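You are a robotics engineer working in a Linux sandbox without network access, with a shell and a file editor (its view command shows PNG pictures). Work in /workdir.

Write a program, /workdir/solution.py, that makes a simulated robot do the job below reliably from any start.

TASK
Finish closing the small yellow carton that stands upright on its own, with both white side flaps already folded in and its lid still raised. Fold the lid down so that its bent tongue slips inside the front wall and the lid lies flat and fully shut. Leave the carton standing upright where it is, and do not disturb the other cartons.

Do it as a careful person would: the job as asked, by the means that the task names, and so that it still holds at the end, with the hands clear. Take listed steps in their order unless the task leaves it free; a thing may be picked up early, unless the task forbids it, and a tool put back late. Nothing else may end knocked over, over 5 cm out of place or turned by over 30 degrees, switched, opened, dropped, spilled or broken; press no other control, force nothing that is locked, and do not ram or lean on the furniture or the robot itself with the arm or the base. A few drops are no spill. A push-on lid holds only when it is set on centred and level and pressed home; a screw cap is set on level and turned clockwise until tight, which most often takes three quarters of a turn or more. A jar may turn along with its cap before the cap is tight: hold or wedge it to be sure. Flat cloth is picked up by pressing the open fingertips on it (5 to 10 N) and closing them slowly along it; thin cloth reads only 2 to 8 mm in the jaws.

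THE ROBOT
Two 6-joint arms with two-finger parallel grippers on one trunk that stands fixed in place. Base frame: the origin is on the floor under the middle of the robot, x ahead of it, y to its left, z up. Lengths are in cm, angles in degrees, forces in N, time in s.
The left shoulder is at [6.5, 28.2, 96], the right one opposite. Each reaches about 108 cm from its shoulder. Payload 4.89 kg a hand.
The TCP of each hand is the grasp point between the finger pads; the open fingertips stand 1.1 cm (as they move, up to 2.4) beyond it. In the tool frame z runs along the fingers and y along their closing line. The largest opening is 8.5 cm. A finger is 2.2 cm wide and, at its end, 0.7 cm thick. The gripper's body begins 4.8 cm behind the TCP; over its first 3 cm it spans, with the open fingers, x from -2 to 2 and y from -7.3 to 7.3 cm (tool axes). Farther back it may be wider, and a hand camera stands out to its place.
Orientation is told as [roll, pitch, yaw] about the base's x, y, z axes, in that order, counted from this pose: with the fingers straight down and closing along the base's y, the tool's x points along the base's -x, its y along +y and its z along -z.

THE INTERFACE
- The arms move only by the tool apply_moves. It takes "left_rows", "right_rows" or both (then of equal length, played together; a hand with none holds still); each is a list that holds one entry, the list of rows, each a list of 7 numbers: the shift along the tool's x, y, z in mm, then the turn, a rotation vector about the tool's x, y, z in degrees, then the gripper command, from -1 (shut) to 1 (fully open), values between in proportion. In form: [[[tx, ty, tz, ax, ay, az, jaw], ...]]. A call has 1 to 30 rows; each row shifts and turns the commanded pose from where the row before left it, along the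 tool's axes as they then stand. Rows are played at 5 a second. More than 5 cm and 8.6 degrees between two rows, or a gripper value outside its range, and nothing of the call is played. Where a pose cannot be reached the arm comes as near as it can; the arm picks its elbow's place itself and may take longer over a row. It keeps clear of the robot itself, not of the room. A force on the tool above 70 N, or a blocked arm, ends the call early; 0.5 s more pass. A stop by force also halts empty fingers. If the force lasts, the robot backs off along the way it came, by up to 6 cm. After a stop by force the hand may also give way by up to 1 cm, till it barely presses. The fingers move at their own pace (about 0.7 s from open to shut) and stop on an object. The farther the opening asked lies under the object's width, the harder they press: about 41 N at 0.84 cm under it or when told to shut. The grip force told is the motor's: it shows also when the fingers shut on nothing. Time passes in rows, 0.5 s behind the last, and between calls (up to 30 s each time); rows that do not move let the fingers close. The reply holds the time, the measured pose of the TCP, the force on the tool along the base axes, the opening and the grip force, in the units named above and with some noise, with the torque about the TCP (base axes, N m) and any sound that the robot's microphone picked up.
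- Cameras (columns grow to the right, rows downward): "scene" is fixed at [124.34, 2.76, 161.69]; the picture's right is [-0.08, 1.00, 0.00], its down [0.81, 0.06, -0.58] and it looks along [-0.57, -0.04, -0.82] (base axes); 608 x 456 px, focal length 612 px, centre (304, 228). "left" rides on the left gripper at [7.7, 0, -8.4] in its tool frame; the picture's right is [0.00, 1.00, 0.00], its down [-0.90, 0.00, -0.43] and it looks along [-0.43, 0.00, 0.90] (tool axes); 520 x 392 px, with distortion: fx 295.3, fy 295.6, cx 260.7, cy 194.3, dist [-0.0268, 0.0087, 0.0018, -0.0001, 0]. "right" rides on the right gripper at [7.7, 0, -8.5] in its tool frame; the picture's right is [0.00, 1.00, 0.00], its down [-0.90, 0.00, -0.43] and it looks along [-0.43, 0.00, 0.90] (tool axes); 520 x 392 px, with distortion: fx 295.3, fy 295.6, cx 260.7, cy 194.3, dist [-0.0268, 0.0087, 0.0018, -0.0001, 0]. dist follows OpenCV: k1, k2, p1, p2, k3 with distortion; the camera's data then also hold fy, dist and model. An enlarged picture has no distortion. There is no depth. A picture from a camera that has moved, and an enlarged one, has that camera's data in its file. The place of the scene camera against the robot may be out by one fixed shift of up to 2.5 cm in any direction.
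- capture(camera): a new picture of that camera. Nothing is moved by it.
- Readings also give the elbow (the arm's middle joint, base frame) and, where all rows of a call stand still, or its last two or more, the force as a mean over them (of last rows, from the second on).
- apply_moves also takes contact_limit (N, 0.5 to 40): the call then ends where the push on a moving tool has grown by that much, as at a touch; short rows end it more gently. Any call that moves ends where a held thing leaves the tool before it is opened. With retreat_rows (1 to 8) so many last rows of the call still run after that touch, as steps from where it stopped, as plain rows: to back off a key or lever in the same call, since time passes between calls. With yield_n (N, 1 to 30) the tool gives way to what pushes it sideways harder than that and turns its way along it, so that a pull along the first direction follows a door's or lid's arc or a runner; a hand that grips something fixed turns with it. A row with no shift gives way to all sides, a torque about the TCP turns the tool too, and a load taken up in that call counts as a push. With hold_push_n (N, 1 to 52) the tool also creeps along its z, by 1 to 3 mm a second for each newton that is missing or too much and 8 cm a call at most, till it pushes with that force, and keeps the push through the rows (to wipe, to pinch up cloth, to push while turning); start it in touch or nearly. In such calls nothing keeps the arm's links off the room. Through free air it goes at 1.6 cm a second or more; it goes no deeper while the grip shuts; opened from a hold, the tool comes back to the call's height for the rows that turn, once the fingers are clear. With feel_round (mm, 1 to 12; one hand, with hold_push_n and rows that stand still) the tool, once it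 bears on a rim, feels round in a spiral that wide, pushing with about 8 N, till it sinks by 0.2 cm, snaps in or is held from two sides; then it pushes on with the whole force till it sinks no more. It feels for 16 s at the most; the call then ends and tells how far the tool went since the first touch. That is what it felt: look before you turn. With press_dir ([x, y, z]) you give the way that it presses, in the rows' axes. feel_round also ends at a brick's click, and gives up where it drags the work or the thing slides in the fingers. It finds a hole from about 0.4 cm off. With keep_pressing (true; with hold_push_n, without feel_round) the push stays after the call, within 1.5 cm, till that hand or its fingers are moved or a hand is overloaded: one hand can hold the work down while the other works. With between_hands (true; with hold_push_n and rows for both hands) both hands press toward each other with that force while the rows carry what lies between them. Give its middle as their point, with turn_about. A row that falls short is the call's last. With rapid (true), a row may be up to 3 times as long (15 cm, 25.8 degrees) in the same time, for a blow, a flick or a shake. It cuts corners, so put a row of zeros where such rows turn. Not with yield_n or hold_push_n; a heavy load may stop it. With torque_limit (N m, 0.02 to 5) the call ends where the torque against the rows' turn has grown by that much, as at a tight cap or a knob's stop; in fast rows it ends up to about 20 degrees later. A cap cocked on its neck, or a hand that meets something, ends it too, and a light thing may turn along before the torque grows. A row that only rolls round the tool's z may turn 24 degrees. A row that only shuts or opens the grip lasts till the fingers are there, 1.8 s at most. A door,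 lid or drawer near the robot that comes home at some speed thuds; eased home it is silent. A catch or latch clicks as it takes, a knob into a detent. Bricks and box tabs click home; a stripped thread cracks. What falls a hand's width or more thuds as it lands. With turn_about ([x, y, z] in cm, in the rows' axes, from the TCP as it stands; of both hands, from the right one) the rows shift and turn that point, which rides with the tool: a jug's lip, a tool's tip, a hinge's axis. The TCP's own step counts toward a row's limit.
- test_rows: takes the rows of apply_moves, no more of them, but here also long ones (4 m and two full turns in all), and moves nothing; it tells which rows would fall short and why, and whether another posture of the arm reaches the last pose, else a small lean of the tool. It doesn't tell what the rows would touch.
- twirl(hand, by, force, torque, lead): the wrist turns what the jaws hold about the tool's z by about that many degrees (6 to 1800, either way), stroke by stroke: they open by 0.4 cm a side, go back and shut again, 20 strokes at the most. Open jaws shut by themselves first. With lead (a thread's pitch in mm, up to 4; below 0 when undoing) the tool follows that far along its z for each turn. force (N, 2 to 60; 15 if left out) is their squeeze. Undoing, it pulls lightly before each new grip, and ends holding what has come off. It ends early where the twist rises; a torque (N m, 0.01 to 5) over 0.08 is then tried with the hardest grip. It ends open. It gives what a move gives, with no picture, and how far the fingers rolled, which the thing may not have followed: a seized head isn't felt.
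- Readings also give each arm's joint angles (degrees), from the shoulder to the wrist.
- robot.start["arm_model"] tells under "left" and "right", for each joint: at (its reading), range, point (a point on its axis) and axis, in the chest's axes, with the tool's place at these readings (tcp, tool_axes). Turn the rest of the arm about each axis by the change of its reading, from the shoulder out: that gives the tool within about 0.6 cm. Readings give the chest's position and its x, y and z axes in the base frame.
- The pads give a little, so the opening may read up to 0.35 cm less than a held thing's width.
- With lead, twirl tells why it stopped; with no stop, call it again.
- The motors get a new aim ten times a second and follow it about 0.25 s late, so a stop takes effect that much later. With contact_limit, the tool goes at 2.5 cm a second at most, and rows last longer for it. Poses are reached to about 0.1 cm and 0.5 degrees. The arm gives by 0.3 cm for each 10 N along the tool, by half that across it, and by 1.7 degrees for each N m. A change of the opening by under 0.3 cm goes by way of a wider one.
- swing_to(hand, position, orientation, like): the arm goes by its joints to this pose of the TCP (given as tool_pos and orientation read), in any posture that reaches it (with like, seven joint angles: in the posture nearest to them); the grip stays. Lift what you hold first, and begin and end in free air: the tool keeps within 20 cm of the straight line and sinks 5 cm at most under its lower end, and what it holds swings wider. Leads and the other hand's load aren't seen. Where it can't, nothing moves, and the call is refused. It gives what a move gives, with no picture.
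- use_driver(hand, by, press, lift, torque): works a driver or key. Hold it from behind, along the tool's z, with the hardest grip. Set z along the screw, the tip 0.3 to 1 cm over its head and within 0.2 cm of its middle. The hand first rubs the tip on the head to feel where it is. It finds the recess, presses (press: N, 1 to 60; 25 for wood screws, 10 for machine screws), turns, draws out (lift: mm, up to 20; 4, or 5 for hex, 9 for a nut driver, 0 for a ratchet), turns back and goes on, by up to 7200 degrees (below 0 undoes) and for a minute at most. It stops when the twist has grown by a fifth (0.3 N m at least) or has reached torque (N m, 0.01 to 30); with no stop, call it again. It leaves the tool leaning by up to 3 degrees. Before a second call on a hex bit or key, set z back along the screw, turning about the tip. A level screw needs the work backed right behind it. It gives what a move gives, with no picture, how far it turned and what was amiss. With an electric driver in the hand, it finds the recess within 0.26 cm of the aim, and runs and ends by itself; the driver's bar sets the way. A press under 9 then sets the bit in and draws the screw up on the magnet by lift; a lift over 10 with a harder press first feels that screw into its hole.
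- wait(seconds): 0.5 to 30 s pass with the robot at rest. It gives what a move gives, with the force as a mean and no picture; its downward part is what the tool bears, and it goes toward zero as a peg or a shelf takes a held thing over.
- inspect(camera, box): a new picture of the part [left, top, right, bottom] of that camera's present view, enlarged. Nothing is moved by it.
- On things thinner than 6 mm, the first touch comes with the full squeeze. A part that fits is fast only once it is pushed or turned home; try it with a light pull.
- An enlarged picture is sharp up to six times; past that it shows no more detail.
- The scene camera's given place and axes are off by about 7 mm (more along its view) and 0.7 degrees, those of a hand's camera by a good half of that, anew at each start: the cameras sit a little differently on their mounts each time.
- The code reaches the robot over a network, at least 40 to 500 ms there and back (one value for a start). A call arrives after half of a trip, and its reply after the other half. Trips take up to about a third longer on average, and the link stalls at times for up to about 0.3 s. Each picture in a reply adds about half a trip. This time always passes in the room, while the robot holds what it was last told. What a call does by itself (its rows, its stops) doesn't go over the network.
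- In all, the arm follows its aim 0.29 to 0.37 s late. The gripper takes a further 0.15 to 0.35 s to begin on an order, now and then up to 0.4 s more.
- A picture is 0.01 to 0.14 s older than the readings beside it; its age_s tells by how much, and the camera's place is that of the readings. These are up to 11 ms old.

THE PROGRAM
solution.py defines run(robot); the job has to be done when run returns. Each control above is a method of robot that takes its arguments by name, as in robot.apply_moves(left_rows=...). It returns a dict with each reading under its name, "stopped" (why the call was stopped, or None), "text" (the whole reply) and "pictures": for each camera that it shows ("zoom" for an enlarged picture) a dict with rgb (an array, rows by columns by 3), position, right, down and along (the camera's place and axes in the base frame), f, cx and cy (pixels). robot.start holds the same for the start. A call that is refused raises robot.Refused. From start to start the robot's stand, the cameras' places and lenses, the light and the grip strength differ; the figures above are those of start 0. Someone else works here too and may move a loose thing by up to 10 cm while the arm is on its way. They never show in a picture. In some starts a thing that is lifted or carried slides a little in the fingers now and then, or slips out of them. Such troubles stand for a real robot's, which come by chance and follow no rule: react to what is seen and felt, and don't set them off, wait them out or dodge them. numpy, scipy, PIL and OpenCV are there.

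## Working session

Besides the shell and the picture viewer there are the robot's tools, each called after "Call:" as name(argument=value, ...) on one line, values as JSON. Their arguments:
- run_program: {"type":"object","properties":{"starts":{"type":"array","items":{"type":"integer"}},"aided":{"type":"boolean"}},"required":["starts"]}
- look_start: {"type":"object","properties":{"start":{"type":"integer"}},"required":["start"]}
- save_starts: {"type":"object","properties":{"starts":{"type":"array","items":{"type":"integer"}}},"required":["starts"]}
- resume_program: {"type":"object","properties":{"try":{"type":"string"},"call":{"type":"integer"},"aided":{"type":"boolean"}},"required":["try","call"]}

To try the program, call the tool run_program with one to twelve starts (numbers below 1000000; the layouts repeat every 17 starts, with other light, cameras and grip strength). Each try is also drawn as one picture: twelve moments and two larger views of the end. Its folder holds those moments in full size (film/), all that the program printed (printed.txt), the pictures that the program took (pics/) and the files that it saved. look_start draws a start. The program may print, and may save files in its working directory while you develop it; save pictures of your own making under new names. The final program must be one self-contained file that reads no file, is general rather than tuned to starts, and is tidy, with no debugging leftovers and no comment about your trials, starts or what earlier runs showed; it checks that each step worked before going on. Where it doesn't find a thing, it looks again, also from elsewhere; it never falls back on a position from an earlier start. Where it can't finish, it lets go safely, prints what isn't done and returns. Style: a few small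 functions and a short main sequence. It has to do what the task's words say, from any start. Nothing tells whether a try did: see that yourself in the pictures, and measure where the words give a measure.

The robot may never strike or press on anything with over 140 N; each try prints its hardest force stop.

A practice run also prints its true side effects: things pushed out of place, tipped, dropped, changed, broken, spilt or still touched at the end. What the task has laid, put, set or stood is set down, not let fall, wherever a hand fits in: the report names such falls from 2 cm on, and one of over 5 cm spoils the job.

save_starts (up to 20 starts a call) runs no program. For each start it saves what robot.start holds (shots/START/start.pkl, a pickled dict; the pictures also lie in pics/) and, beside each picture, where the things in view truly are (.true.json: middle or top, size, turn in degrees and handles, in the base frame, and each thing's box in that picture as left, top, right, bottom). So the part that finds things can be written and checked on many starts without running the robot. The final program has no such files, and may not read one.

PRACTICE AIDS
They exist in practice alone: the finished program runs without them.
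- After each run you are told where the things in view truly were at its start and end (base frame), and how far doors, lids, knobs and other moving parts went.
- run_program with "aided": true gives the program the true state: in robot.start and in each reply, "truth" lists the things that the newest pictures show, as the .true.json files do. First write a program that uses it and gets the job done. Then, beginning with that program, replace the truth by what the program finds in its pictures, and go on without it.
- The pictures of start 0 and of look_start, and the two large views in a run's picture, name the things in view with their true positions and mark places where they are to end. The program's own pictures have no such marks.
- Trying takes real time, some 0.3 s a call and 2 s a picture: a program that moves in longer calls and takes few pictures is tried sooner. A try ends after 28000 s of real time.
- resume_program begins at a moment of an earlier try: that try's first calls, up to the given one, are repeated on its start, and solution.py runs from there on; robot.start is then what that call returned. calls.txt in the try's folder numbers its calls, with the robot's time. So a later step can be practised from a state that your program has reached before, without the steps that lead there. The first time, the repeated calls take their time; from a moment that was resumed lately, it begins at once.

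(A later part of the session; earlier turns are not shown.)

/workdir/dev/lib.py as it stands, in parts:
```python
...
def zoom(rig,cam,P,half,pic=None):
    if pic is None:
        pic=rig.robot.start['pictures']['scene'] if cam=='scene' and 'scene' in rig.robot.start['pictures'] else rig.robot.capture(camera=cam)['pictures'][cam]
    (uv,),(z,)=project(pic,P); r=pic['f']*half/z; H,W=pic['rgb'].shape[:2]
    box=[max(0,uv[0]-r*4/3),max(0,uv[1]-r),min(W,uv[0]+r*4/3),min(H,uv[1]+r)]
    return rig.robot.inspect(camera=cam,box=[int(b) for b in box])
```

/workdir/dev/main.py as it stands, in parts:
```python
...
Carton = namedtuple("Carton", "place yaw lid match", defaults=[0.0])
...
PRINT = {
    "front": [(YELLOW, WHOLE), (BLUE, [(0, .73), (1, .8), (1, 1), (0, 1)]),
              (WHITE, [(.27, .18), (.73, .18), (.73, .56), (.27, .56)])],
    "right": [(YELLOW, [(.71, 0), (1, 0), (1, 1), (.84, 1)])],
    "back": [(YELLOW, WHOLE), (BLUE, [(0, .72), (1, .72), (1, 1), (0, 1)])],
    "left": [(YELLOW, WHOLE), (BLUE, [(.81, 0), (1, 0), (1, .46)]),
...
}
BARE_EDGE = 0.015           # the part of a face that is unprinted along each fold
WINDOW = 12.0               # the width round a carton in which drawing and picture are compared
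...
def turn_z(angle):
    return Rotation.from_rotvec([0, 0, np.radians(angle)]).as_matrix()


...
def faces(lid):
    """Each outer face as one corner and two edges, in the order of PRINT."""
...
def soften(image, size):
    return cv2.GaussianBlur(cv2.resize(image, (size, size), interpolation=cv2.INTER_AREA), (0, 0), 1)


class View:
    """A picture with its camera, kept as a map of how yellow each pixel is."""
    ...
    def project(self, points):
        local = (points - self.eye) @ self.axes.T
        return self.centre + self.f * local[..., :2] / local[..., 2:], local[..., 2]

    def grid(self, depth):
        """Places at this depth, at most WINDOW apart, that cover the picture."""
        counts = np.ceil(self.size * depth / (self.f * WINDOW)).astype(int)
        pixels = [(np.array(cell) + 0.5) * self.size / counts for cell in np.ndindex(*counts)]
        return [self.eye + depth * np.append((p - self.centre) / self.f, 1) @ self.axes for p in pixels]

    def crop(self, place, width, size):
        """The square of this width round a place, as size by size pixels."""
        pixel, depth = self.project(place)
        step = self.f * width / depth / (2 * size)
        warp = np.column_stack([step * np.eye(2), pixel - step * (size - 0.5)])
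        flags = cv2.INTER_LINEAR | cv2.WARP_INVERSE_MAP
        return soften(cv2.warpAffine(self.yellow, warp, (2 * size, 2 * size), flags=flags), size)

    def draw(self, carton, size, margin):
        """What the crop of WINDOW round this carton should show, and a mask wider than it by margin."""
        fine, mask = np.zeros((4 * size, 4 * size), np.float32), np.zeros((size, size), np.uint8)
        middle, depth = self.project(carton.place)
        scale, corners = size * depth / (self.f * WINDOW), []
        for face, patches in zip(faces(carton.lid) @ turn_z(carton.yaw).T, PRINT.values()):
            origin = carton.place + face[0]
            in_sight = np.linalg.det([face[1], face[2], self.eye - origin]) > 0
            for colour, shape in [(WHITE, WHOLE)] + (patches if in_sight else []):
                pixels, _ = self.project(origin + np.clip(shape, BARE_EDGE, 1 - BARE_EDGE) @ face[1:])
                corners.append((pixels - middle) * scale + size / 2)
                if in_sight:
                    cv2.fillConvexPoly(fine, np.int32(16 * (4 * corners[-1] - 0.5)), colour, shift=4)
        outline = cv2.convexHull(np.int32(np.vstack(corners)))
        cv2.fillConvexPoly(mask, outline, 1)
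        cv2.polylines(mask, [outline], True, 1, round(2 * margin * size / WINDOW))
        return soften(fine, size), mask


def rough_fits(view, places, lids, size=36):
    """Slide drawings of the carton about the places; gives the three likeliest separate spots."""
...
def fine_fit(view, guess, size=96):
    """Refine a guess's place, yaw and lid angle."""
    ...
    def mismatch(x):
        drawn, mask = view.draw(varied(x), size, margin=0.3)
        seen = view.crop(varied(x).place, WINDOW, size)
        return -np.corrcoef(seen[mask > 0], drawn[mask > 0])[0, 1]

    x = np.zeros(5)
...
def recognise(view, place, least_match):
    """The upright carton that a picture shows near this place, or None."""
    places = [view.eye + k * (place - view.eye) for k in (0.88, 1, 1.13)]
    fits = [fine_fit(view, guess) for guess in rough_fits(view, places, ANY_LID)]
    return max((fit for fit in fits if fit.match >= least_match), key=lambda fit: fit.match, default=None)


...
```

View /workdir/pics/m1.png

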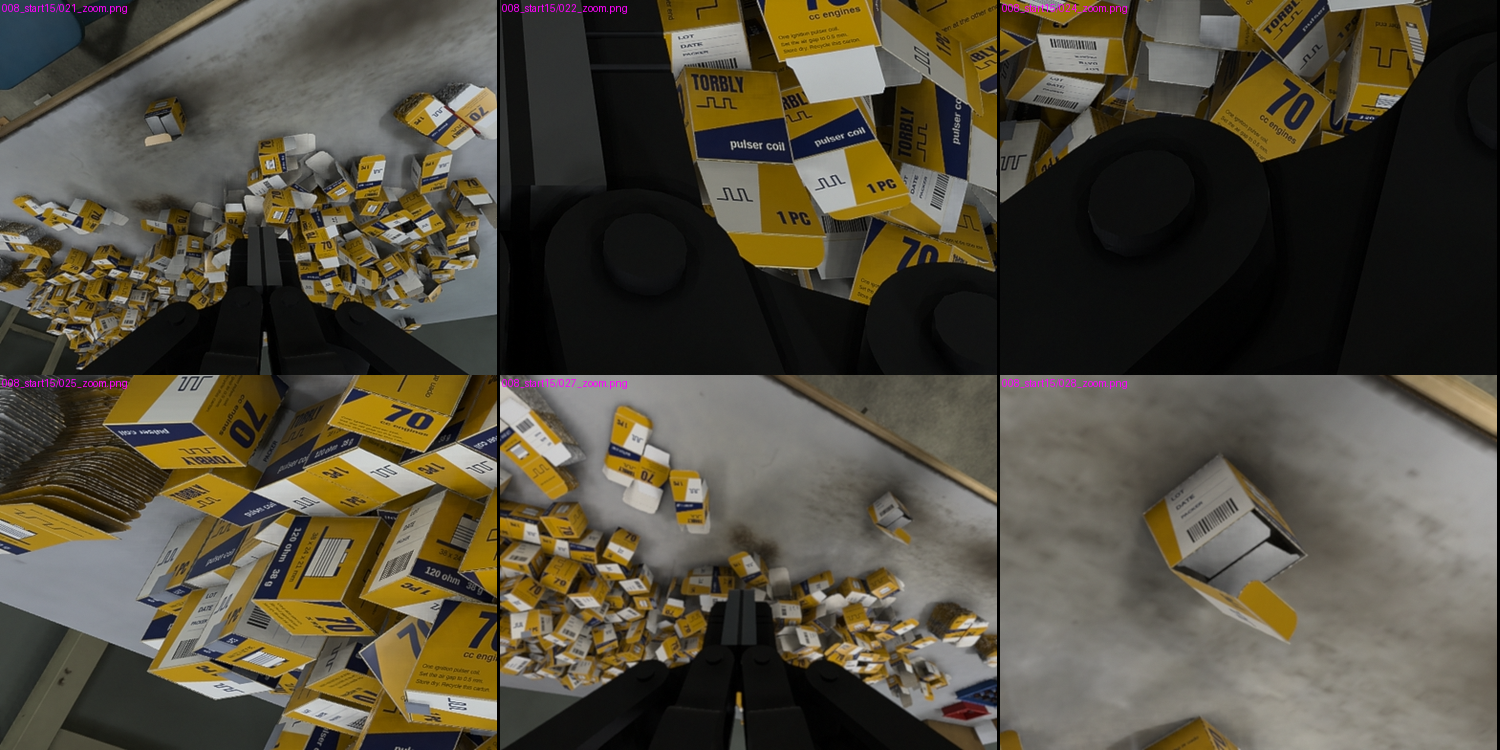

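```bash
cd /workdir && cat > dev/e5.py <<'EOF'
import sys, json, time
sys.path.insert(0,'dev')
from main import *
import main
from PIL import Image
np.set_printoptions(precision=2,suppress=True)
def load(p):
    d=json.load(open(p+'.json')); d['rgb']=np.array(Image.open(p+'.png').convert('RGB')); return d
d=load('runs/008_start15/pics/021_zoom'); print({k:v for k,v in d.items() if k!='rgb'})
v=View(d)
places=[p for depth in np.geomspace(30,66,6) for p in v.grid(depth)]
t=time.process_time()
for s in rough_fits(v,places,[25]): print(s, v.project(s.place))
print(time.process_time()-t, len(places))
true=np.array([80.3,5.8,82.5]); print(v.project(true))
for k in (.88,1,1.13):
    print(k, rough_fits(v,[v.eye+k*(true-v.eye)],[25])[:1])
c=fine_fit(v,Carton(true,-12,25)); print(c)
dr,m=v.draw(c,96,.9); se=v.crop(c.place,WINDOW,96)
px,dep=v.project(c.place); h=int(v.f*6/dep); x,y=px.astype(int)
rgb=cv2.resize(d['rgb'][y-h:y+h,x-h:x+h],(384,384),interpolation=cv2.INTER_CUBIC)
g=lambda a: np.dstack([cv2.resize(np.uint8(np.clip((a+.4)/1.4,0,1)*255),(384,384))]*3)
Image.fromarray(np.hstack([rgb,g(se),g(dr)])).save('pics/m2.png')
EOF
python3 dev/e5.py
```

```text
{'position': [64.84, 28.24, 119.3], 'right': [0.4259, 0.9048, -0.0013], 'down': [0.635, -0.2979, 0.7128], 'along': [0.6445, -0.3044, -0.7014], 'f': 288.7, 'cx': 260.5, 'cy': 195.1, 'age_s': 0.045}
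Carton(place=array([119.23,  16.43,  94.03]), yaw=160, lid=25, match=0.8450027108192444) (array([324.6 , 297.76]), array(56.37))
Carton(place=array([121.05, -12.56,  94.56]), yaw=40, lid=25, match=0.8047823309898376) (array([203.86, 327.25]), array(66.))
Carton(place=array([ 98.57, -52.09,  91.05]), yaw=20, lid=25, match=0.786666750907898) (array([  5.57, 305.38]), array(66.))
7.104504681000001 270
(array([167.86, 129.18]), array(42.61))
0.88 [Carton(place=array([79.01,  8.6 , 87.39]), yaw=0, lid=25, match=0.7399734854698181)]
1 [Carton(place=array([80.8 ,  6.3 , 82.74]), yaw=0, lid=25, match=0.7593066692352295)]
1.13 [Carton(place=array([82.59,  3.49, 77.72]), yaw=0, lid=25, match=0.6978102922439575)]
Carton(place=array([80.88,  5.9 , 82.49]), yaw=np.float64(-10.883666613556407), lid=np.float64(24.474222755900094), match=np.float64(0.7827690413357129))
```

View /workdir/pics/m2.png

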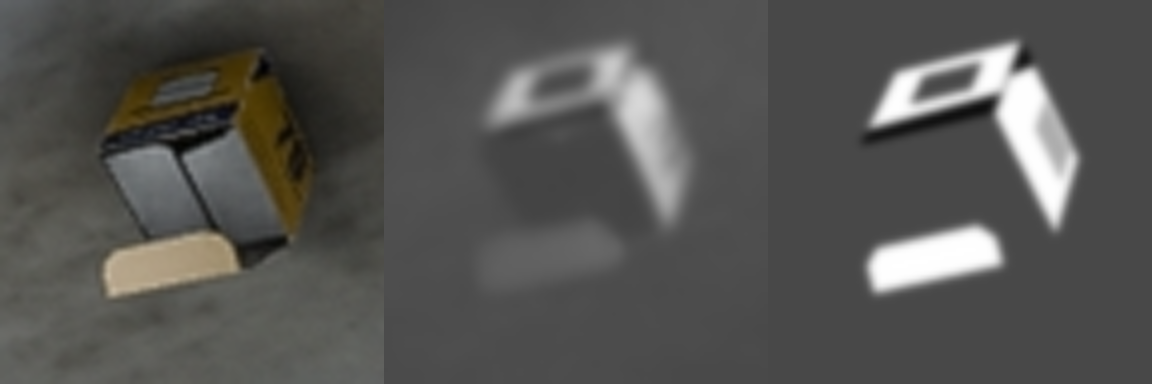

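```bash
cd /workdir && cat dev/t2.py; echo ------; cat dev/p_false.py; echo -----; cat dev/e4.py; nproc; ls shots | head -30; for r in runs/*; do echo $r $(ls $r/pics/*zoom.png 2>/dev/null | wc -l) $(ls $r/*.pkl 2>/dev/null); done
```

```text
import sys,glob,pickle,time; sys.path.insert(0,'dev')
import main
from main import *
import lib
cv2.setNumThreads(1)
def rough(view, places, lids, ring, size=40):
    fits = []
    for place in places:
        seen = view.crop(place, 2 * WINDOW, 2 * size)
        if seen.max() < YELLOW / 3: continue
        for yaw, lid in product(ANY_YAW, lids):
            drawn, mask = view.draw(Carton(place, yaw, lid), size)
            m=None if ring is None else cv2.dilate(np.uint8(mask),np.ones((ring*2+1,)*2,np.uint8))
            s=cv2.matchTemplate(seen, drawn, cv2.TM_CCOEFF_NORMED,mask=m); s[~(s<=1)]=0
            _, match, _, corner = cv2.minMaxLoc(s)
            shift = (np.array(corner) / size - 0.5) * WINDOW @ view.axes[:2]
            fits.append(Carton(place + shift, yaw, lid, match))
    return sorted(fits, key=lambda fit: -fit.match)
for fn in sorted(glob.glob('runs/005_*/log.pkl'))[:6]:
    L=pickle.load(open(fn,'rb'))
    c,_=lib.centre({'truth':L['hover'][1]}); t=c+[.02,0,4.5]
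    for ring in (None,0,2):
        s=f'{fn[9:15]} {ring}'.ljust(12); t0=time.time()
        for k in ('survey_left','survey_right','hover','after_low'):
            v=View(L[k][0])
            if k[0]=='s': fits=rough(v,[p for d in np.geomspace(30,66,6) for p in v.grid(d)],[RAISED],ring)
            else: fits=rough(v,[v.eye+q*(t+[1,-1,.7]-v.eye) for q in (.87,1,1.15)],ANY_LID,ring)
            ok=[np.linalg.norm(v.project(x.place)[0]-v.project(t)[0])<20 and abs(x.yaw)<30 for x in fits]
            s+=' | %.2f %.2f'%(fits[ok.index(True)].match,fits[ok.index(False)].match)
        print(s,round(time.time()-t0,1))
------
def prelude(robot):
    global GOOD_MATCH
    keep,GOOD_MATCH=GOOD_MATCH,0
    for h in ('left','right'):
        arm=Arm(robot,h); arm.go_to_lookout(); view=arm.look()
        for spot in rough_fits(view,[p for d in np.geomspace(30,66,6) for p in view.grid(d)],[25,90]):
            say('spot',h,fmt(spot)); recognise(arm.look(spot.place),spot.place)
    GOOD_MATCH=keep
    restart(robot)
def restart(robot):
    st=dict(robot.wait(seconds=.5)); st['pictures']={h:robot.capture(camera=h)['pictures'][h] for h in ('left','right')}
    robot.start=st; say('--- start')
-----
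def run(robot):
    g=Rig(robot)
    for p,lean in (([90,0,92],25),([104,0,92],20),([95.5,0,92],20)):
        rows=g.rows('right',[(p,ori(0,lean)),(np.array(p)-[0,0,5],ori(0,lean))],step=100,turn=100)
        print(robot.test_rows(right_rows=[rows]))
    r=robot.inspect(camera='left',box=[0,0,520,392]); print([k for k in r])
    for box in ([-20,-10,100,80],[100,100,130,130],[100.5,100.5,200,200]):
        try: r=robot.inspect(camera='left',box=box); p=r['pictures']['zoom']; print(r['text'],p['rgb'].shape,p['f'],p['cx'],p['cy'])
        except robot.Refused as e: print('refused',e)
    r=g.grip('left',0); print([k for k in r])
2
0
1
10
11
12
13
14
15
16
2
3
4
5
6
7
8
9
runs/002_start1 0
runs/003_start2 7
runs/004_start2 15
runs/005_start0 5 runs/005_start0/log.pkl
runs/005_start1 5 runs/005_start1/log.pkl
runs/005_start3 5 runs/005_start3/log.pkl
runs/005_start4 5 runs/005_start4/log.pkl
runs/005_start5 5 runs/005_start5/log.pkl
runs/005_start6 5 runs/005_start6/log.pkl
runs/005_start7 5 runs/005_start7/log.pkl
runs/005_start8 5 runs/005_start8/log.pkl
runs/006_start9 3
runs/007_start11 13 runs/007_start11/log.pkl
runs/007_start3 13 runs/007_start3/log.pkl
runs/007_start7 13 runs/007_start7/log.pkl
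runs/008_start12 14 runs/008_start12/log.pkl
runs/008_start13 5 runs/008_start13/log.pkl
runs/008_start15 9 runs/008_start15/log.pkl
runs/008_start9 5 runs/008_start9/log.pkl
```

```bash
cd /workdir && cp dev/main.py dev/main_v1.py && python3 - <<'EOF'
s=open('dev/main.py').read()
s=s.replace('''BARE_EDGE = 0.015 ''','''UPWARD = ("lid", "tongue")  # the faces that can mirror a lamp
GLARES = (1, 0.6, 0.25)     # how much of their colour may then be left
BARE_EDGE = 0.015 ''')
s=s.replace('''        """What the crop of WINDOW round this carton should show, and a mask wider than it by margin."""
        fine, mask = np.zeros((4 * size, 4 * size), np.float32), np.zeros((size, size), np.uint8)
''','''        """What the crop round this carton should show under each glare, and a mask wider by margin."""
        fine, mask = np.zeros((4 * size, 4 * size, 3), np.float32), np.zeros((size, size), np.uint8)
''')
s=s.replace('''for face, patches in zip(faces(carton.lid) @ turn_z(carton.yaw).T, PRINT.values()):''','''for face, (name, patches) in zip(faces(carton.lid) @ turn_z(carton.yaw).T, PRINT.items()):''')
s=s.replace('''                    cv2.fillConvexPoly(fine, np.int32(16 * (4 * corners[-1] - 0.5)), colour, shift=4)
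''','''                    shades = [colour * (left if name in UPWARD else 1) for left in GLARES]
                    cv2.fillConvexPoly(fine, np.int32(16 * (4 * corners[-1] - 0.5)), shades, shift=4)
''')
s=s.replace('''        return soften(fine, size), mask
''','''        return cv2.split(soften(fine, size)), mask
''')
s=s.replace('''cv2.matchTemplate(seen, drawn, cv2''','''cv2.matchTemplate(seen, drawn[ROUGH], cv2''')
s=s.replace('''        return -np.corrcoef(seen[mask > 0], drawn[mask > 0])[0, 1]
''','''        return -np.corrcoef([image[mask > 0] for image in (seen, *drawn)])[0, 1:].max()
''')
s+='\nROUGH=1\n'
open('dev/main2.py','w').write(s)
EOF
cat > dev/t3.py <<'EOF'
import sys,glob,pickle,time; sys.path.insert(0,'dev')
import numpy as np, cv2, main_v1 as A, main2 as B
from multiprocessing import Pool
cv2.setNumThreads(1)
np.set_printoptions(precision=1,suppress=True)
def fmt(c): return 'None' if not c else f"{c.place} y{c.yaw:.0f} l{c.lid:.0f} m{c.match:.3f}"
def job(a):
    fn,i,(pic,place,t)=a; o=f'{fn[5:16]} {i} {"T" if t else "f"}'
    for M in (A,B):
        t0=time.process_time(); c=M.recognise(M.View(pic),place,0); o+=f' | {fmt(c)} {time.process_time()-t0:.1f}s'
    return o
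J=[(fn,i,e) for fn in sorted(glob.glob('runs/00[78]_*/log.pkl')) for i,e in enumerate(pickle.load(open(fn,'rb')))]
with Pool(2) as p:
    for o in p.imap(job,J): print(o,flush=True)
EOF
OMP_NUM_THREADS=1 python3 dev/t3.py 2>&1 | cut -c1-140
```

```text
007_start11 0 f | [87.4 -0.3 82. ] y0 l26 m0.974 0.8s | [87.4 -0.2 82.1] y0 l26 m0.974 1.0s
007_start11 1 f | [120.9  15.5  92.6] y160 l10 m0.763 0.9s | [120.9  15.5  92.6] y160 l10 m0.763 1.0s
007_start11 2 f | [121.9  50.4  82.2] y77 l43 m0.749 0.8s | [137.7  58.3  73.1] y-160 l66 m0.770 1.0s
007_start11 3 f | [87.2  0.6 82.3] y-0 l25 m0.972 0.9s | [87.2  0.6 82.3] y-0 l25 m0.972 1.1s
007_start11 4 f | [ 91.3 -40.9  67.8] y-177 l48 m0.674 1.0s | [ 88.  -37.8  75. ] y-7 l112 m0.753 1.1s
007_start11 5 f | [104.3 -57.   57.5] y-122 l89 m0.772 0.8s | [117.3 -72.7  34.2] y44 l79 m0.848 1.0s
007_start11 6 f | [87.5 -0.3 82.1] y-0 l26 m0.975 0.8s | [87.5 -0.3 82.1] y-0 l26 m0.975 0.9s
007_start11 7 T | [86.9 -0.  82.3] y-1 l25 m0.965 0.8s | [86.8  0.  82.3] y0 l90 m0.977 0.9s
007_start11 8 T | [86.9  0.  82.2] y-1 l24 m0.987 0.8s | [86.9  0.  82.2] y-1 l24 m0.987 0.9s
007_start11 9 T | [86.5  0.  82.4] y-1 l91 m0.979 0.8s | [86.5  0.  82.4] y-1 l91 m0.979 0.8s
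007_start3/ 0 f | [92.2 -0.6 81.8] y-0 l25 m0.982 0.8s | [92.2 -0.6 81.8] y-0 l25 m0.982 1.0s
007_start3/ 1 f | [130.8  23.5 109.8] y-185 l98 m0.814 0.6s | [130.8  23.5 109.8] y-185 l103 m0.814 0.6s
007_start3/ 2 f | [133.2  13.6  88.3] y167 l114 m0.819 0.9s | [132.   14.1  89. ] y-185 l114 m0.802 1.0s
007_start3/ 3 f | [91.6  0.3 83.1] y-0 l25 m0.979 0.9s | [91.6  0.3 83.1] y-0 l25 m0.979 1.0s
007_start3/ 4 f | [112.1 -57.4  58.9] y-118 l88 m0.765 0.8s | [121.6 -68.   45.5] y49 l74 m0.808 0.9s
007_start3/ 5 f | [125.7  72.5 103.1] y-105 l99 m0.873 0.9s | [125.7  72.2 103.1] y-109 l99 m0.876 0.9s
007_start3/ 6 f | [92.2 -0.6 81.8] y0 l25 m0.983 0.9s | [92.2 -0.6 81.8] y0 l25 m0.983 1.1s
007_start3/ 7 T | [91.1  0.1 82.5] y-0 l23 m0.947 0.9s | [90.8  0.1 82.7] y0 l89 m0.973 1.0s
007_start3/ 8 T | [91.2  0.1 82.9] y1 l24 m0.979 0.8s | [91.2  0.1 82.9] y1 l24 m0.979 1.0s
007_start3/ 9 T | [90.9  0.  83.2] y-0 l92 m0.971 0.9s | [90.8  0.  83.2] y-0 l92 m0.971 1.1s
007_start7/ 0 f | [87.8 -6.  81.7] y1 l25 m0.954 0.9s | [87.8 -6.  81.7] y1 l25 m0.954 0.9s
007_start7/ 1 f | [113.3 -37.9 108. ] y136 l102 m0.847 0.8s | [112.8 -37.1 108.1] y138 l100 m0.848 1.0s
007_start7/ 2 f | [130.8   6.5  98.4] y144 l107 m0.711 0.6s | [155.5 -11.2  93.1] y-112 l36 m0.795 0.7s
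007_start7/ 3 f | [87.9 -4.3 82.1] y-0 l25 m0.977 0.9s | [87.9 -4.3 82.1] y-0 l25 m0.977 1.0s
007_start7/ 4 f | [104.9 -64.2  58.8] y-126 l97 m0.763 0.9s | [ 96.8 -58.3  72.4] y39 l18 m0.767 1.0s
007_start7/ 5 f | [ 90.7  -1.  100.1] y-93 l92 m0.714 0.9s | [ 98.8  -1.8 102.4] y83 l1 m0.719 1.1s
007_start7/ 6 f | [87.7 -6.  81.8] y0 l25 m0.967 0.8s | [87.7 -6.  81.8] y0 l25 m0.967 1.0s
007_start7/ 7 T | [87.6 -4.8 82.5] y2 l23 m0.944 0.9s | [87.5 -4.9 82.6] y0 l90 m0.978 1.0s
007_start7/ 8 T | [87.6 -4.9 82.2] y-0 l24 m0.978 0.9s | [87.6 -4.9 82.2] y-0 l24 m0.978 1.0s
007_start7/ 9 T | [87.4 -5.  82.4] y-1 l92 m0.972 0.8s | [87.4 -5.  82.4] y-1 l92 m0.972 1.0s
008_start12 0 f | [86.9 -5.8 82. ] y0 l26 m0.974 0.8s | [86.9 -5.8 82. ] y0 l26 m0.974 1.0s
008_start12 1 f | [91.3 -4.3 79.8] y-124 l114 m0.662 1.0s | [89.4 -2.6 81.4] y-106 l103 m0.721 1.1s
008_start12 2 f | [86.8 -5.7 82.2] y-0 l26 m0.972 0.9s | [86.8 -5.7 82.2] y-0 l26 m0.972 1.0s
008_start12 3 T | [87.  -4.4 82.3] y0 l23 m0.906 0.9s | [87.  -4.4 82.3] y0 l23 m0.906 1.1s
008_start12 4 f | [87.  -6.  81.9] y-0 l26 m0.974 0.9s | [87.  -5.9 81.9] y0 l26 m0.974 1.0s
008_start12 5 T | [86.9 -4.5 82.4] y-0 l23 m0.955 0.9s | [86.6 -4.4 82.6] y1 l91 m0.973 1.1s
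008_start12 6 T | [86.8 -4.5 82.4] y0 l24 m0.980 0.8s | [86.8 -4.5 82.4] y0 l24 m0.980 0.9s
008_start12 7 T | [86.5 -4.5 82.5] y1 l68 m0.985 0.9s | [86.5 -4.5 82.5] y1 l68 m0.985 1.0s
008_start12 8 T | [86.7 -4.5 82.3] y0 l67 m0.974 0.9s | [86.6 -4.5 82.4] y0 l67 m0.974 1.0s
008_start12 9 T | [86.6 -4.5 82.6] y0 l68 m0.985 0.9s | [86.6 -4.5 82.6] y0 l68 m0.985 1.0s
008_start12 10 T | [86.4 -4.5 82.6] y1 l92 m0.971 0.9s | [86.4 -4.5 82.6] y1 l92 m0.971 1.0s
008_start13 0 f | [87.6 -6.3 82.8] y72 l27 m0.943 0.9s | [87.7 -6.4 82.6] y72 l27 m0.943 1.0s
008_start13 1 T | [87.4 -6.8 82.3] y69 l23 m0.960 0.9s | [87.2 -6.9 82.4] y69 l92 m0.959 1.0s
008_start13 2 T | [87.2 -6.9 82.2] y71 l24 m0.913 0.9s | [87.2 -6.9 82.3] y70 l25 m0.967 1.1s
008_start13 3 T | [87.2 -7.1 82.4] y70 l89 m0.962 0.9s | [87.2 -7.1 82.4] y70 l89 m0.962 1.1s
008_start15 0 f | [119.7  16.6  93.7] y163 l22 m0.770 0.8s | [143.   12.8  89.2] y74 l4 m0.805 1.0s
008_start15 1 f | [113.6  -6.4  99. ] y143 l111 m0.769 0.9s | [115.1  -0.7  97.3] y-133 l22 m0.828 1.0s
008_start15 2 f | [103.5 -63.4  88.5] y112 l112 m0.802 0.8s | [100.  -54.1  91.7] y119 l111 m0.798 0.9s
008_start15 3 f | [80.1  5.8 82.1] y-11 l25 m0.959 0.9s | [80.2  5.9 82.1] y-12 l25 m0.960 1.0s
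008_start15 4 T | [80.4  6.2 82.8] y-11 l25 m0.984 0.8s | [80.4  6.2 82.8] y-11 l25 m0.984 1.0s
008_start15 5 T | [80.5  6.1 82.6] y-12 l25 m0.986 0.8s | [80.5  6.1 82.6] y-12 l25 m0.986 1.0s
008_start15 6 T | [80.4  6.2 82.7] y-12 l90 m0.978 0.9s | [80.4  6.2 82.7] y-12 l90 m0.978 1.1s
008_start9/ 0 f | [96.8 -1.5 82.6] y22 l26 m0.923 1.0s | [97.  -1.7 82.2] y20 l25 m0.923 1.1s
008_start9/ 1 T | [98.6  0.4 82.5] y24 l23 m0.909 0.9s | [98.5  0.3 82.5] y20 l91 m0.952 0.9s
008_start9/ 2 T | [98.4  0.3 81.9] y22 l24 m0.942 0.9s | [98.4  0.3 81.9] y22 l24 m0.942 1.0s
008_start9/ 3 T | [98.2  0.2 82.1] y22 l92 m0.985 0.8s | [98.2  0.2 82.1] y22 l92 m0.985 1.0s
```

```bash
cd /workdir && sed -i 's/^UPWARD = ("lid", "tongue")/UPWARD = ("tongue",)/' dev/main2.py && cat > dev/t3.py <<'EOF'
import sys,glob,pickle,time,json; sys.path.insert(0,'dev')
import numpy as np, cv2, main_v1 as A, main2 as B
from PIL import Image
from multiprocessing import Pool
cv2.setNumThreads(1)
np.set_printoptions(precision=0,suppress=True)
def fmt(c): return 'None' if not c else f"{c.place} y{c.yaw:.0f} l{c.lid:.0f} m{c.match:.3f}"
def job(a):
    fn,i,(pic,place,t)=a
    a,b=[M.recognise(M.View(pic),place,0) for M in (A,B)]
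    o=f'{fn[5:16]} {i} | {a.match:.3f} | {fmt(b)}'
    if t:
        alt=B.fine_fit(B.View(pic),b._replace(lid=90 if b.lid<60 else 25)); o+=f' | alt l{alt.lid:.0f} {alt.match:.3f}'
    return o if t or abs(a.match-b.match)>.01 else ''
def load(p):
    d=json.load(open(p+'.json')); d['rgb']=np.array(Image.open(p+'.png').convert('RGB')); return d
def survey(p):
    o=p[5:]
    for M in (A,B):
        v=M.View(load(p)); t0=time.process_time()
        S=M.rough_fits(v,[q for d in np.geomspace(30,66,6) for q in v.grid(d)],[25])
        o+=' | '+' '.join(('*' if abs(s.place[1])<14 and s.place[0]<102 and s.place[2]<89 else '')+f'{s.match:.2f}' for s in S)+f' {time.process_time()-t0:.0f}s'
    return o
J=[(fn,i,e) for fn in sorted(glob.glob('runs/00[78]_*/log.pkl')) for i,e in enumerate(pickle.load(open(fn,'rb')))]
P=[p[:-5] for p in sorted(glob.glob('runs/00[78]_*/pics/*zoom.json')) if json.load(open(p))['f']<330 and json.load(open(p))['position'][2]>112]
with Pool(2) as p:
    for o in p.imap(job,J):
        if o: print(o,flush=True)
    for o in p.imap(survey,P): print(o,flush=True)
EOF
OMP_NUM_THREADS=1 python3 dev/t3.py 2>&1 | cut -c1-140
```

```text
007_start11 1 | 0.763 | [120.  16.  93.] y159 l1 m0.776
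007_start11 2 | 0.749 | [123.  51.  82.] y77 l45 m0.798
007_start11 7 | 0.965 | [87. -0. 82.] y-1 l23 m0.966 | alt l66 0.971
007_start11 8 | 0.987 | [87.  0. 82.] y-1 l24 m0.987 | alt l66 0.667
007_start11 9 | 0.979 | [86.  0. 82.] y-1 l92 m0.979 | alt l49 0.579
007_start3/ 7 | 0.947 | [91.  0. 83.] y2 l66 m0.970 | alt l25 0.945
007_start3/ 8 | 0.979 | [91.  0. 83.] y1 l24 m0.979 | alt l66 0.639
007_start3/ 9 | 0.971 | [91.  0. 83.] y-0 l92 m0.971 | alt l49 0.554
007_start7/ 2 | 0.711 | [156. -11.  93.] y-112 l1 m0.803
007_start7/ 7 | 0.944 | [88. -5. 83.] y-0 l23 m0.948 | alt l67 0.958
007_start7/ 8 | 0.978 | [88. -5. 82.] y-0 l24 m0.978 | alt l66 0.669
007_start7/ 9 | 0.972 | [87. -5. 82.] y-1 l92 m0.972 | alt l49 0.559
008_start12 1 | 0.662 | [88. -2. 82.] y-99 l23 m0.693
008_start12 3 | 0.906 | [87. -4. 82.] y0 l23 m0.906 | alt l68 0.933
008_start12 5 | 0.955 | [87. -4. 82.] y1 l24 m0.955 | alt l66 0.961
008_start12 6 | 0.980 | [87. -4. 82.] y0 l24 m0.980 | alt l66 0.651
008_start12 7 | 0.985 | [87. -5. 83.] y1 l68 m0.985 | alt l49 0.536
008_start12 8 | 0.974 | [87. -4. 82.] y0 l67 m0.974 | alt l17 0.611
008_start12 9 | 0.985 | [87. -4. 83.] y0 l68 m0.985 | alt l49 0.534
008_start12 10 | 0.971 | [86. -5. 83.] y1 l92 m0.971 | alt l49 0.555
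008_start13 1 | 0.960 | [87. -7. 82.] y69 l23 m0.960 | alt l66 0.910
008_start13 2 | 0.913 | [87. -7. 82.] y70 l25 m0.967 | alt l66 0.605
008_start13 3 | 0.962 | [87. -7. 82.] y69 l89 m0.961 | alt l49 0.648
008_start15 0 | 0.770 | [143.  13.  89.] y71 l1 m0.811
008_start15 4 | 0.984 | [80.  6. 83.] y-11 l25 m0.984 | alt l66 0.959
008_start15 5 | 0.986 | [81.  6. 83.] y-12 l25 m0.986 | alt l66 0.592
008_start15 6 | 0.978 | [80.  6. 83.] y-12 l90 m0.978 | alt l49 0.583
008_start9/ 0 | 0.923 | [96. -1. 84.] y22 l46 m0.862
008_start9/ 1 | 0.909 | [99.  0. 82.] y24 l23 m0.909 | alt l72 0.911
008_start9/ 2 | 0.942 | [98.  0. 82.] y22 l24 m0.942 | alt l66 0.765
008_start9/ 3 | 0.985 | [98.  0. 82.] y22 l92 m0.985 | alt l23 0.563
007_start11/pics/002_zoom | *0.95 0.81 0.79 7s | *0.95 0.85 0.81 7s
007_start11/pics/009_zoom | *0.94 0.80 0.80 8s | *0.89 0.85 0.84 8s
007_start11/pics/021_zoom | *0.97 0.83 0.78 7s | *0.96 0.84 0.83 7s
007_start3/pics/002_zoom | *0.94 0.80 0.79 7s | *0.92 0.83 0.82 7s
007_start3/pics/009_zoom | *0.92 0.82 0.78 8s | *0.85 0.85 0.84 8s
007_start3/pics/021_zoom | *0.94 0.78 0.77 7s | *0.92 0.82 0.80 7s
007_start7/pics/002_zoom | *0.95 0.78 0.75 7s | *0.92 0.79 0.79 7s
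007_start7/pics/009_zoom | *0.90 0.80 0.80 8s | 0.85 0.83 0.83 7s
007_start7/pics/021_zoom | *0.95 0.78 0.76 7s | *0.94 0.79 0.79 7s
008_start12/pics/005_zoom | *0.94 0.79 0.75 7s | *0.94 0.83 0.80 7s
008_start12/pics/015_zoom | *0.93 0.78 0.77 7s | *0.93 0.82 0.80 7s
008_start12/pics/025_zoom | *0.94 0.78 0.76 7s | *0.94 0.82 0.79 7s
008_start13/pics/023_zoom | *0.92 0.81 0.78 7s | *0.93 0.83 0.82 7s
008_start15/pics/021_zoom | 0.85 0.80 0.79 7s | *0.88 0.85 0.85 7s
008_start15/pics/027_zoom | *0.88 0.80 0.80 7s | 0.84 0.84 0.84 7s
008_start9/pics/021_zoom | *0.81 0.78 0.78 6s | 0.84 0.82 0.78 6s
```

```bash
cd /workdir && sed -i 's/^ROUGH=1/ROUGH=0/' dev/main2.py && cat > dev/t4.py <<'EOF'
import sys,glob,pickle,time,json; sys.path.insert(0,'dev')
import numpy as np, cv2, main_v1 as A, main2 as B
from multiprocessing import Pool
cv2.setNumThreads(1)
np.set_printoptions(precision=1,suppress=True)
def wash(pic,c,k):
    v=A.View(pic); F=(A.faces(c.lid)@A.turn_z(c.yaw).T)[5 if c.lid<60 else 4]
    px,_=v.project(c.place+F[0]+np.array([(-.05,-.15),(1.05,-.15),(1.05,1.15),(-.05,1.15)] if c.lid<60 else [(-.03,-.03),(1.03,-.03),(1.03,1.03),(-.03,1.03)])@F[1:])
    m=cv2.fillConvexPoly(np.zeros(v.yellow.shape,np.uint8),np.int32(px),1)>0
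    rgb=np.float32(pic['rgb']); r=rgb[...,:1]; rgb[m]=(r+(rgb-r)*k)[m]
    return dict(pic,rgb=np.uint8(rgb))
def job(a):
    fn,i,(pic,place,t)=a
    c=A.recognise(A.View(pic),place,0); w=wash(pic,c,.38)
    o=f'{fn[5:16]} {i} el{np.degrees(np.arcsin((A.View(pic).eye-c.place)[2]/np.linalg.norm(A.View(pic).eye-c.place))):.0f} l{c.lid:.0f} {c.match:.2f}'
    for M in (A,B):
        b=M.recognise(M.View(w),place,0); o+=f' | d{np.linalg.norm(b.place-c.place):.1f} y{b.yaw-c.yaw:.0f} l{b.lid:.0f} {b.match:.2f}'
    return o
J=[(fn,i,e) for fn in sorted(glob.glob('runs/00[78]_*/log.pkl')) for i,e in enumerate(pickle.load(open(fn,'rb'))) if e[2]]
with Pool(2) as p:
    for o in p.imap(job,J): print(o,flush=True)
EOF
OMP_NUM_THREADS=1 python3 dev/t4.py 2>&1 | cut -c1-140
```

```text
007_start11 7 el27 l25 0.97 | d0.4 y2 l90 0.82 | d0.1 y2 l66 0.97
007_start11 8 el52 l24 0.99 | d0.0 y1 l24 0.77 | d0.1 y1 l24 0.99
007_start11 9 el53 l91 0.98 | d0.2 y0 l90 0.77 | d0.1 y0 l88 0.78
007_start3/ 7 el27 l23 0.95 | d0.6 y2 l90 0.81 | d0.2 y0 l66 0.97
007_start3/ 8 el51 l24 0.98 | d2.5 y-74 l93 0.67 | d2.5 y-74 l93 0.67
007_start3/ 9 el52 l92 0.97 | d0.0 y0 l90 0.79 | d0.1 y0 l88 0.79
007_start7/ 7 el25 l23 0.94 | d0.5 y0 l90 0.83 | d0.0 y-1 l68 0.97
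007_start7/ 8 el53 l24 0.98 | d5.3 y-98 l111 0.75 | d5.3 y-98 l111 0.75
007_start7/ 9 el53 l92 0.97 | d0.2 y0 l91 0.78 | d0.1 y0 l89 0.78
008_start12 3 el23 l23 0.91 | d0.2 y7 l3 0.84 | d0.1 y-0 l28 0.89
008_start12 5 el29 l23 0.96 | d0.2 y2 l20 0.86 | d0.1 y2 l24 0.95
008_start12 6 el52 l24 0.98 | d0.1 y-0 l23 0.82 | d0.2 y0 l25 0.98
008_start12 7 el52 l68 0.98 | d0.4 y-1 l68 0.85 | d0.4 y-1 l68 0.85
008_start12 8 el31 l67 0.97 | d0.1 y-1 l67 0.96 | d0.1 y-1 l67 0.96
008_start12 9 el52 l68 0.99 | d0.5 y-0 l67 0.85 | d0.5 y-0 l67 0.85
008_start12 10 el52 l92 0.97 | d0.2 y0 l91 0.82 | d0.3 y-0 l91 0.82
008_start13 1 el32 l23 0.96 | d0.2 y1 l23 0.86 | d0.1 y1 l29 0.97
008_start13 2 el52 l24 0.91 | d2.5 y-76 l94 0.59 | d2.5 y-76 l94 0.59
008_start13 3 el52 l89 0.96 | d2.5 y-74 l92 0.57 | d2.5 y-74 l92 0.57
008_start15 4 el28 l25 0.98 | d0.4 y-1 l21 0.90 | d0.1 y0 l25 0.98
008_start15 5 el52 l25 0.99 | d3.8 y-75 l93 0.73 | d3.8 y-75 l93 0.73
008_start15 6 el53 l90 0.98 | d3.1 y-61 l71 0.64 | d3.1 y-64 l75 0.64
008_start9/ 1 el18 l23 0.91 | d0.4 y-2 l90 0.82 | d0.1 y-3 l73 0.92
008_start9/ 2 el44 l24 0.94 | d0.1 y-1 l24 0.81 | d0.1 y-1 l25 0.96
008_start9/ 3 el43 l92 0.98 | d0.4 y3 l22 0.73 | d0.3 y-1 l24 0.84
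```

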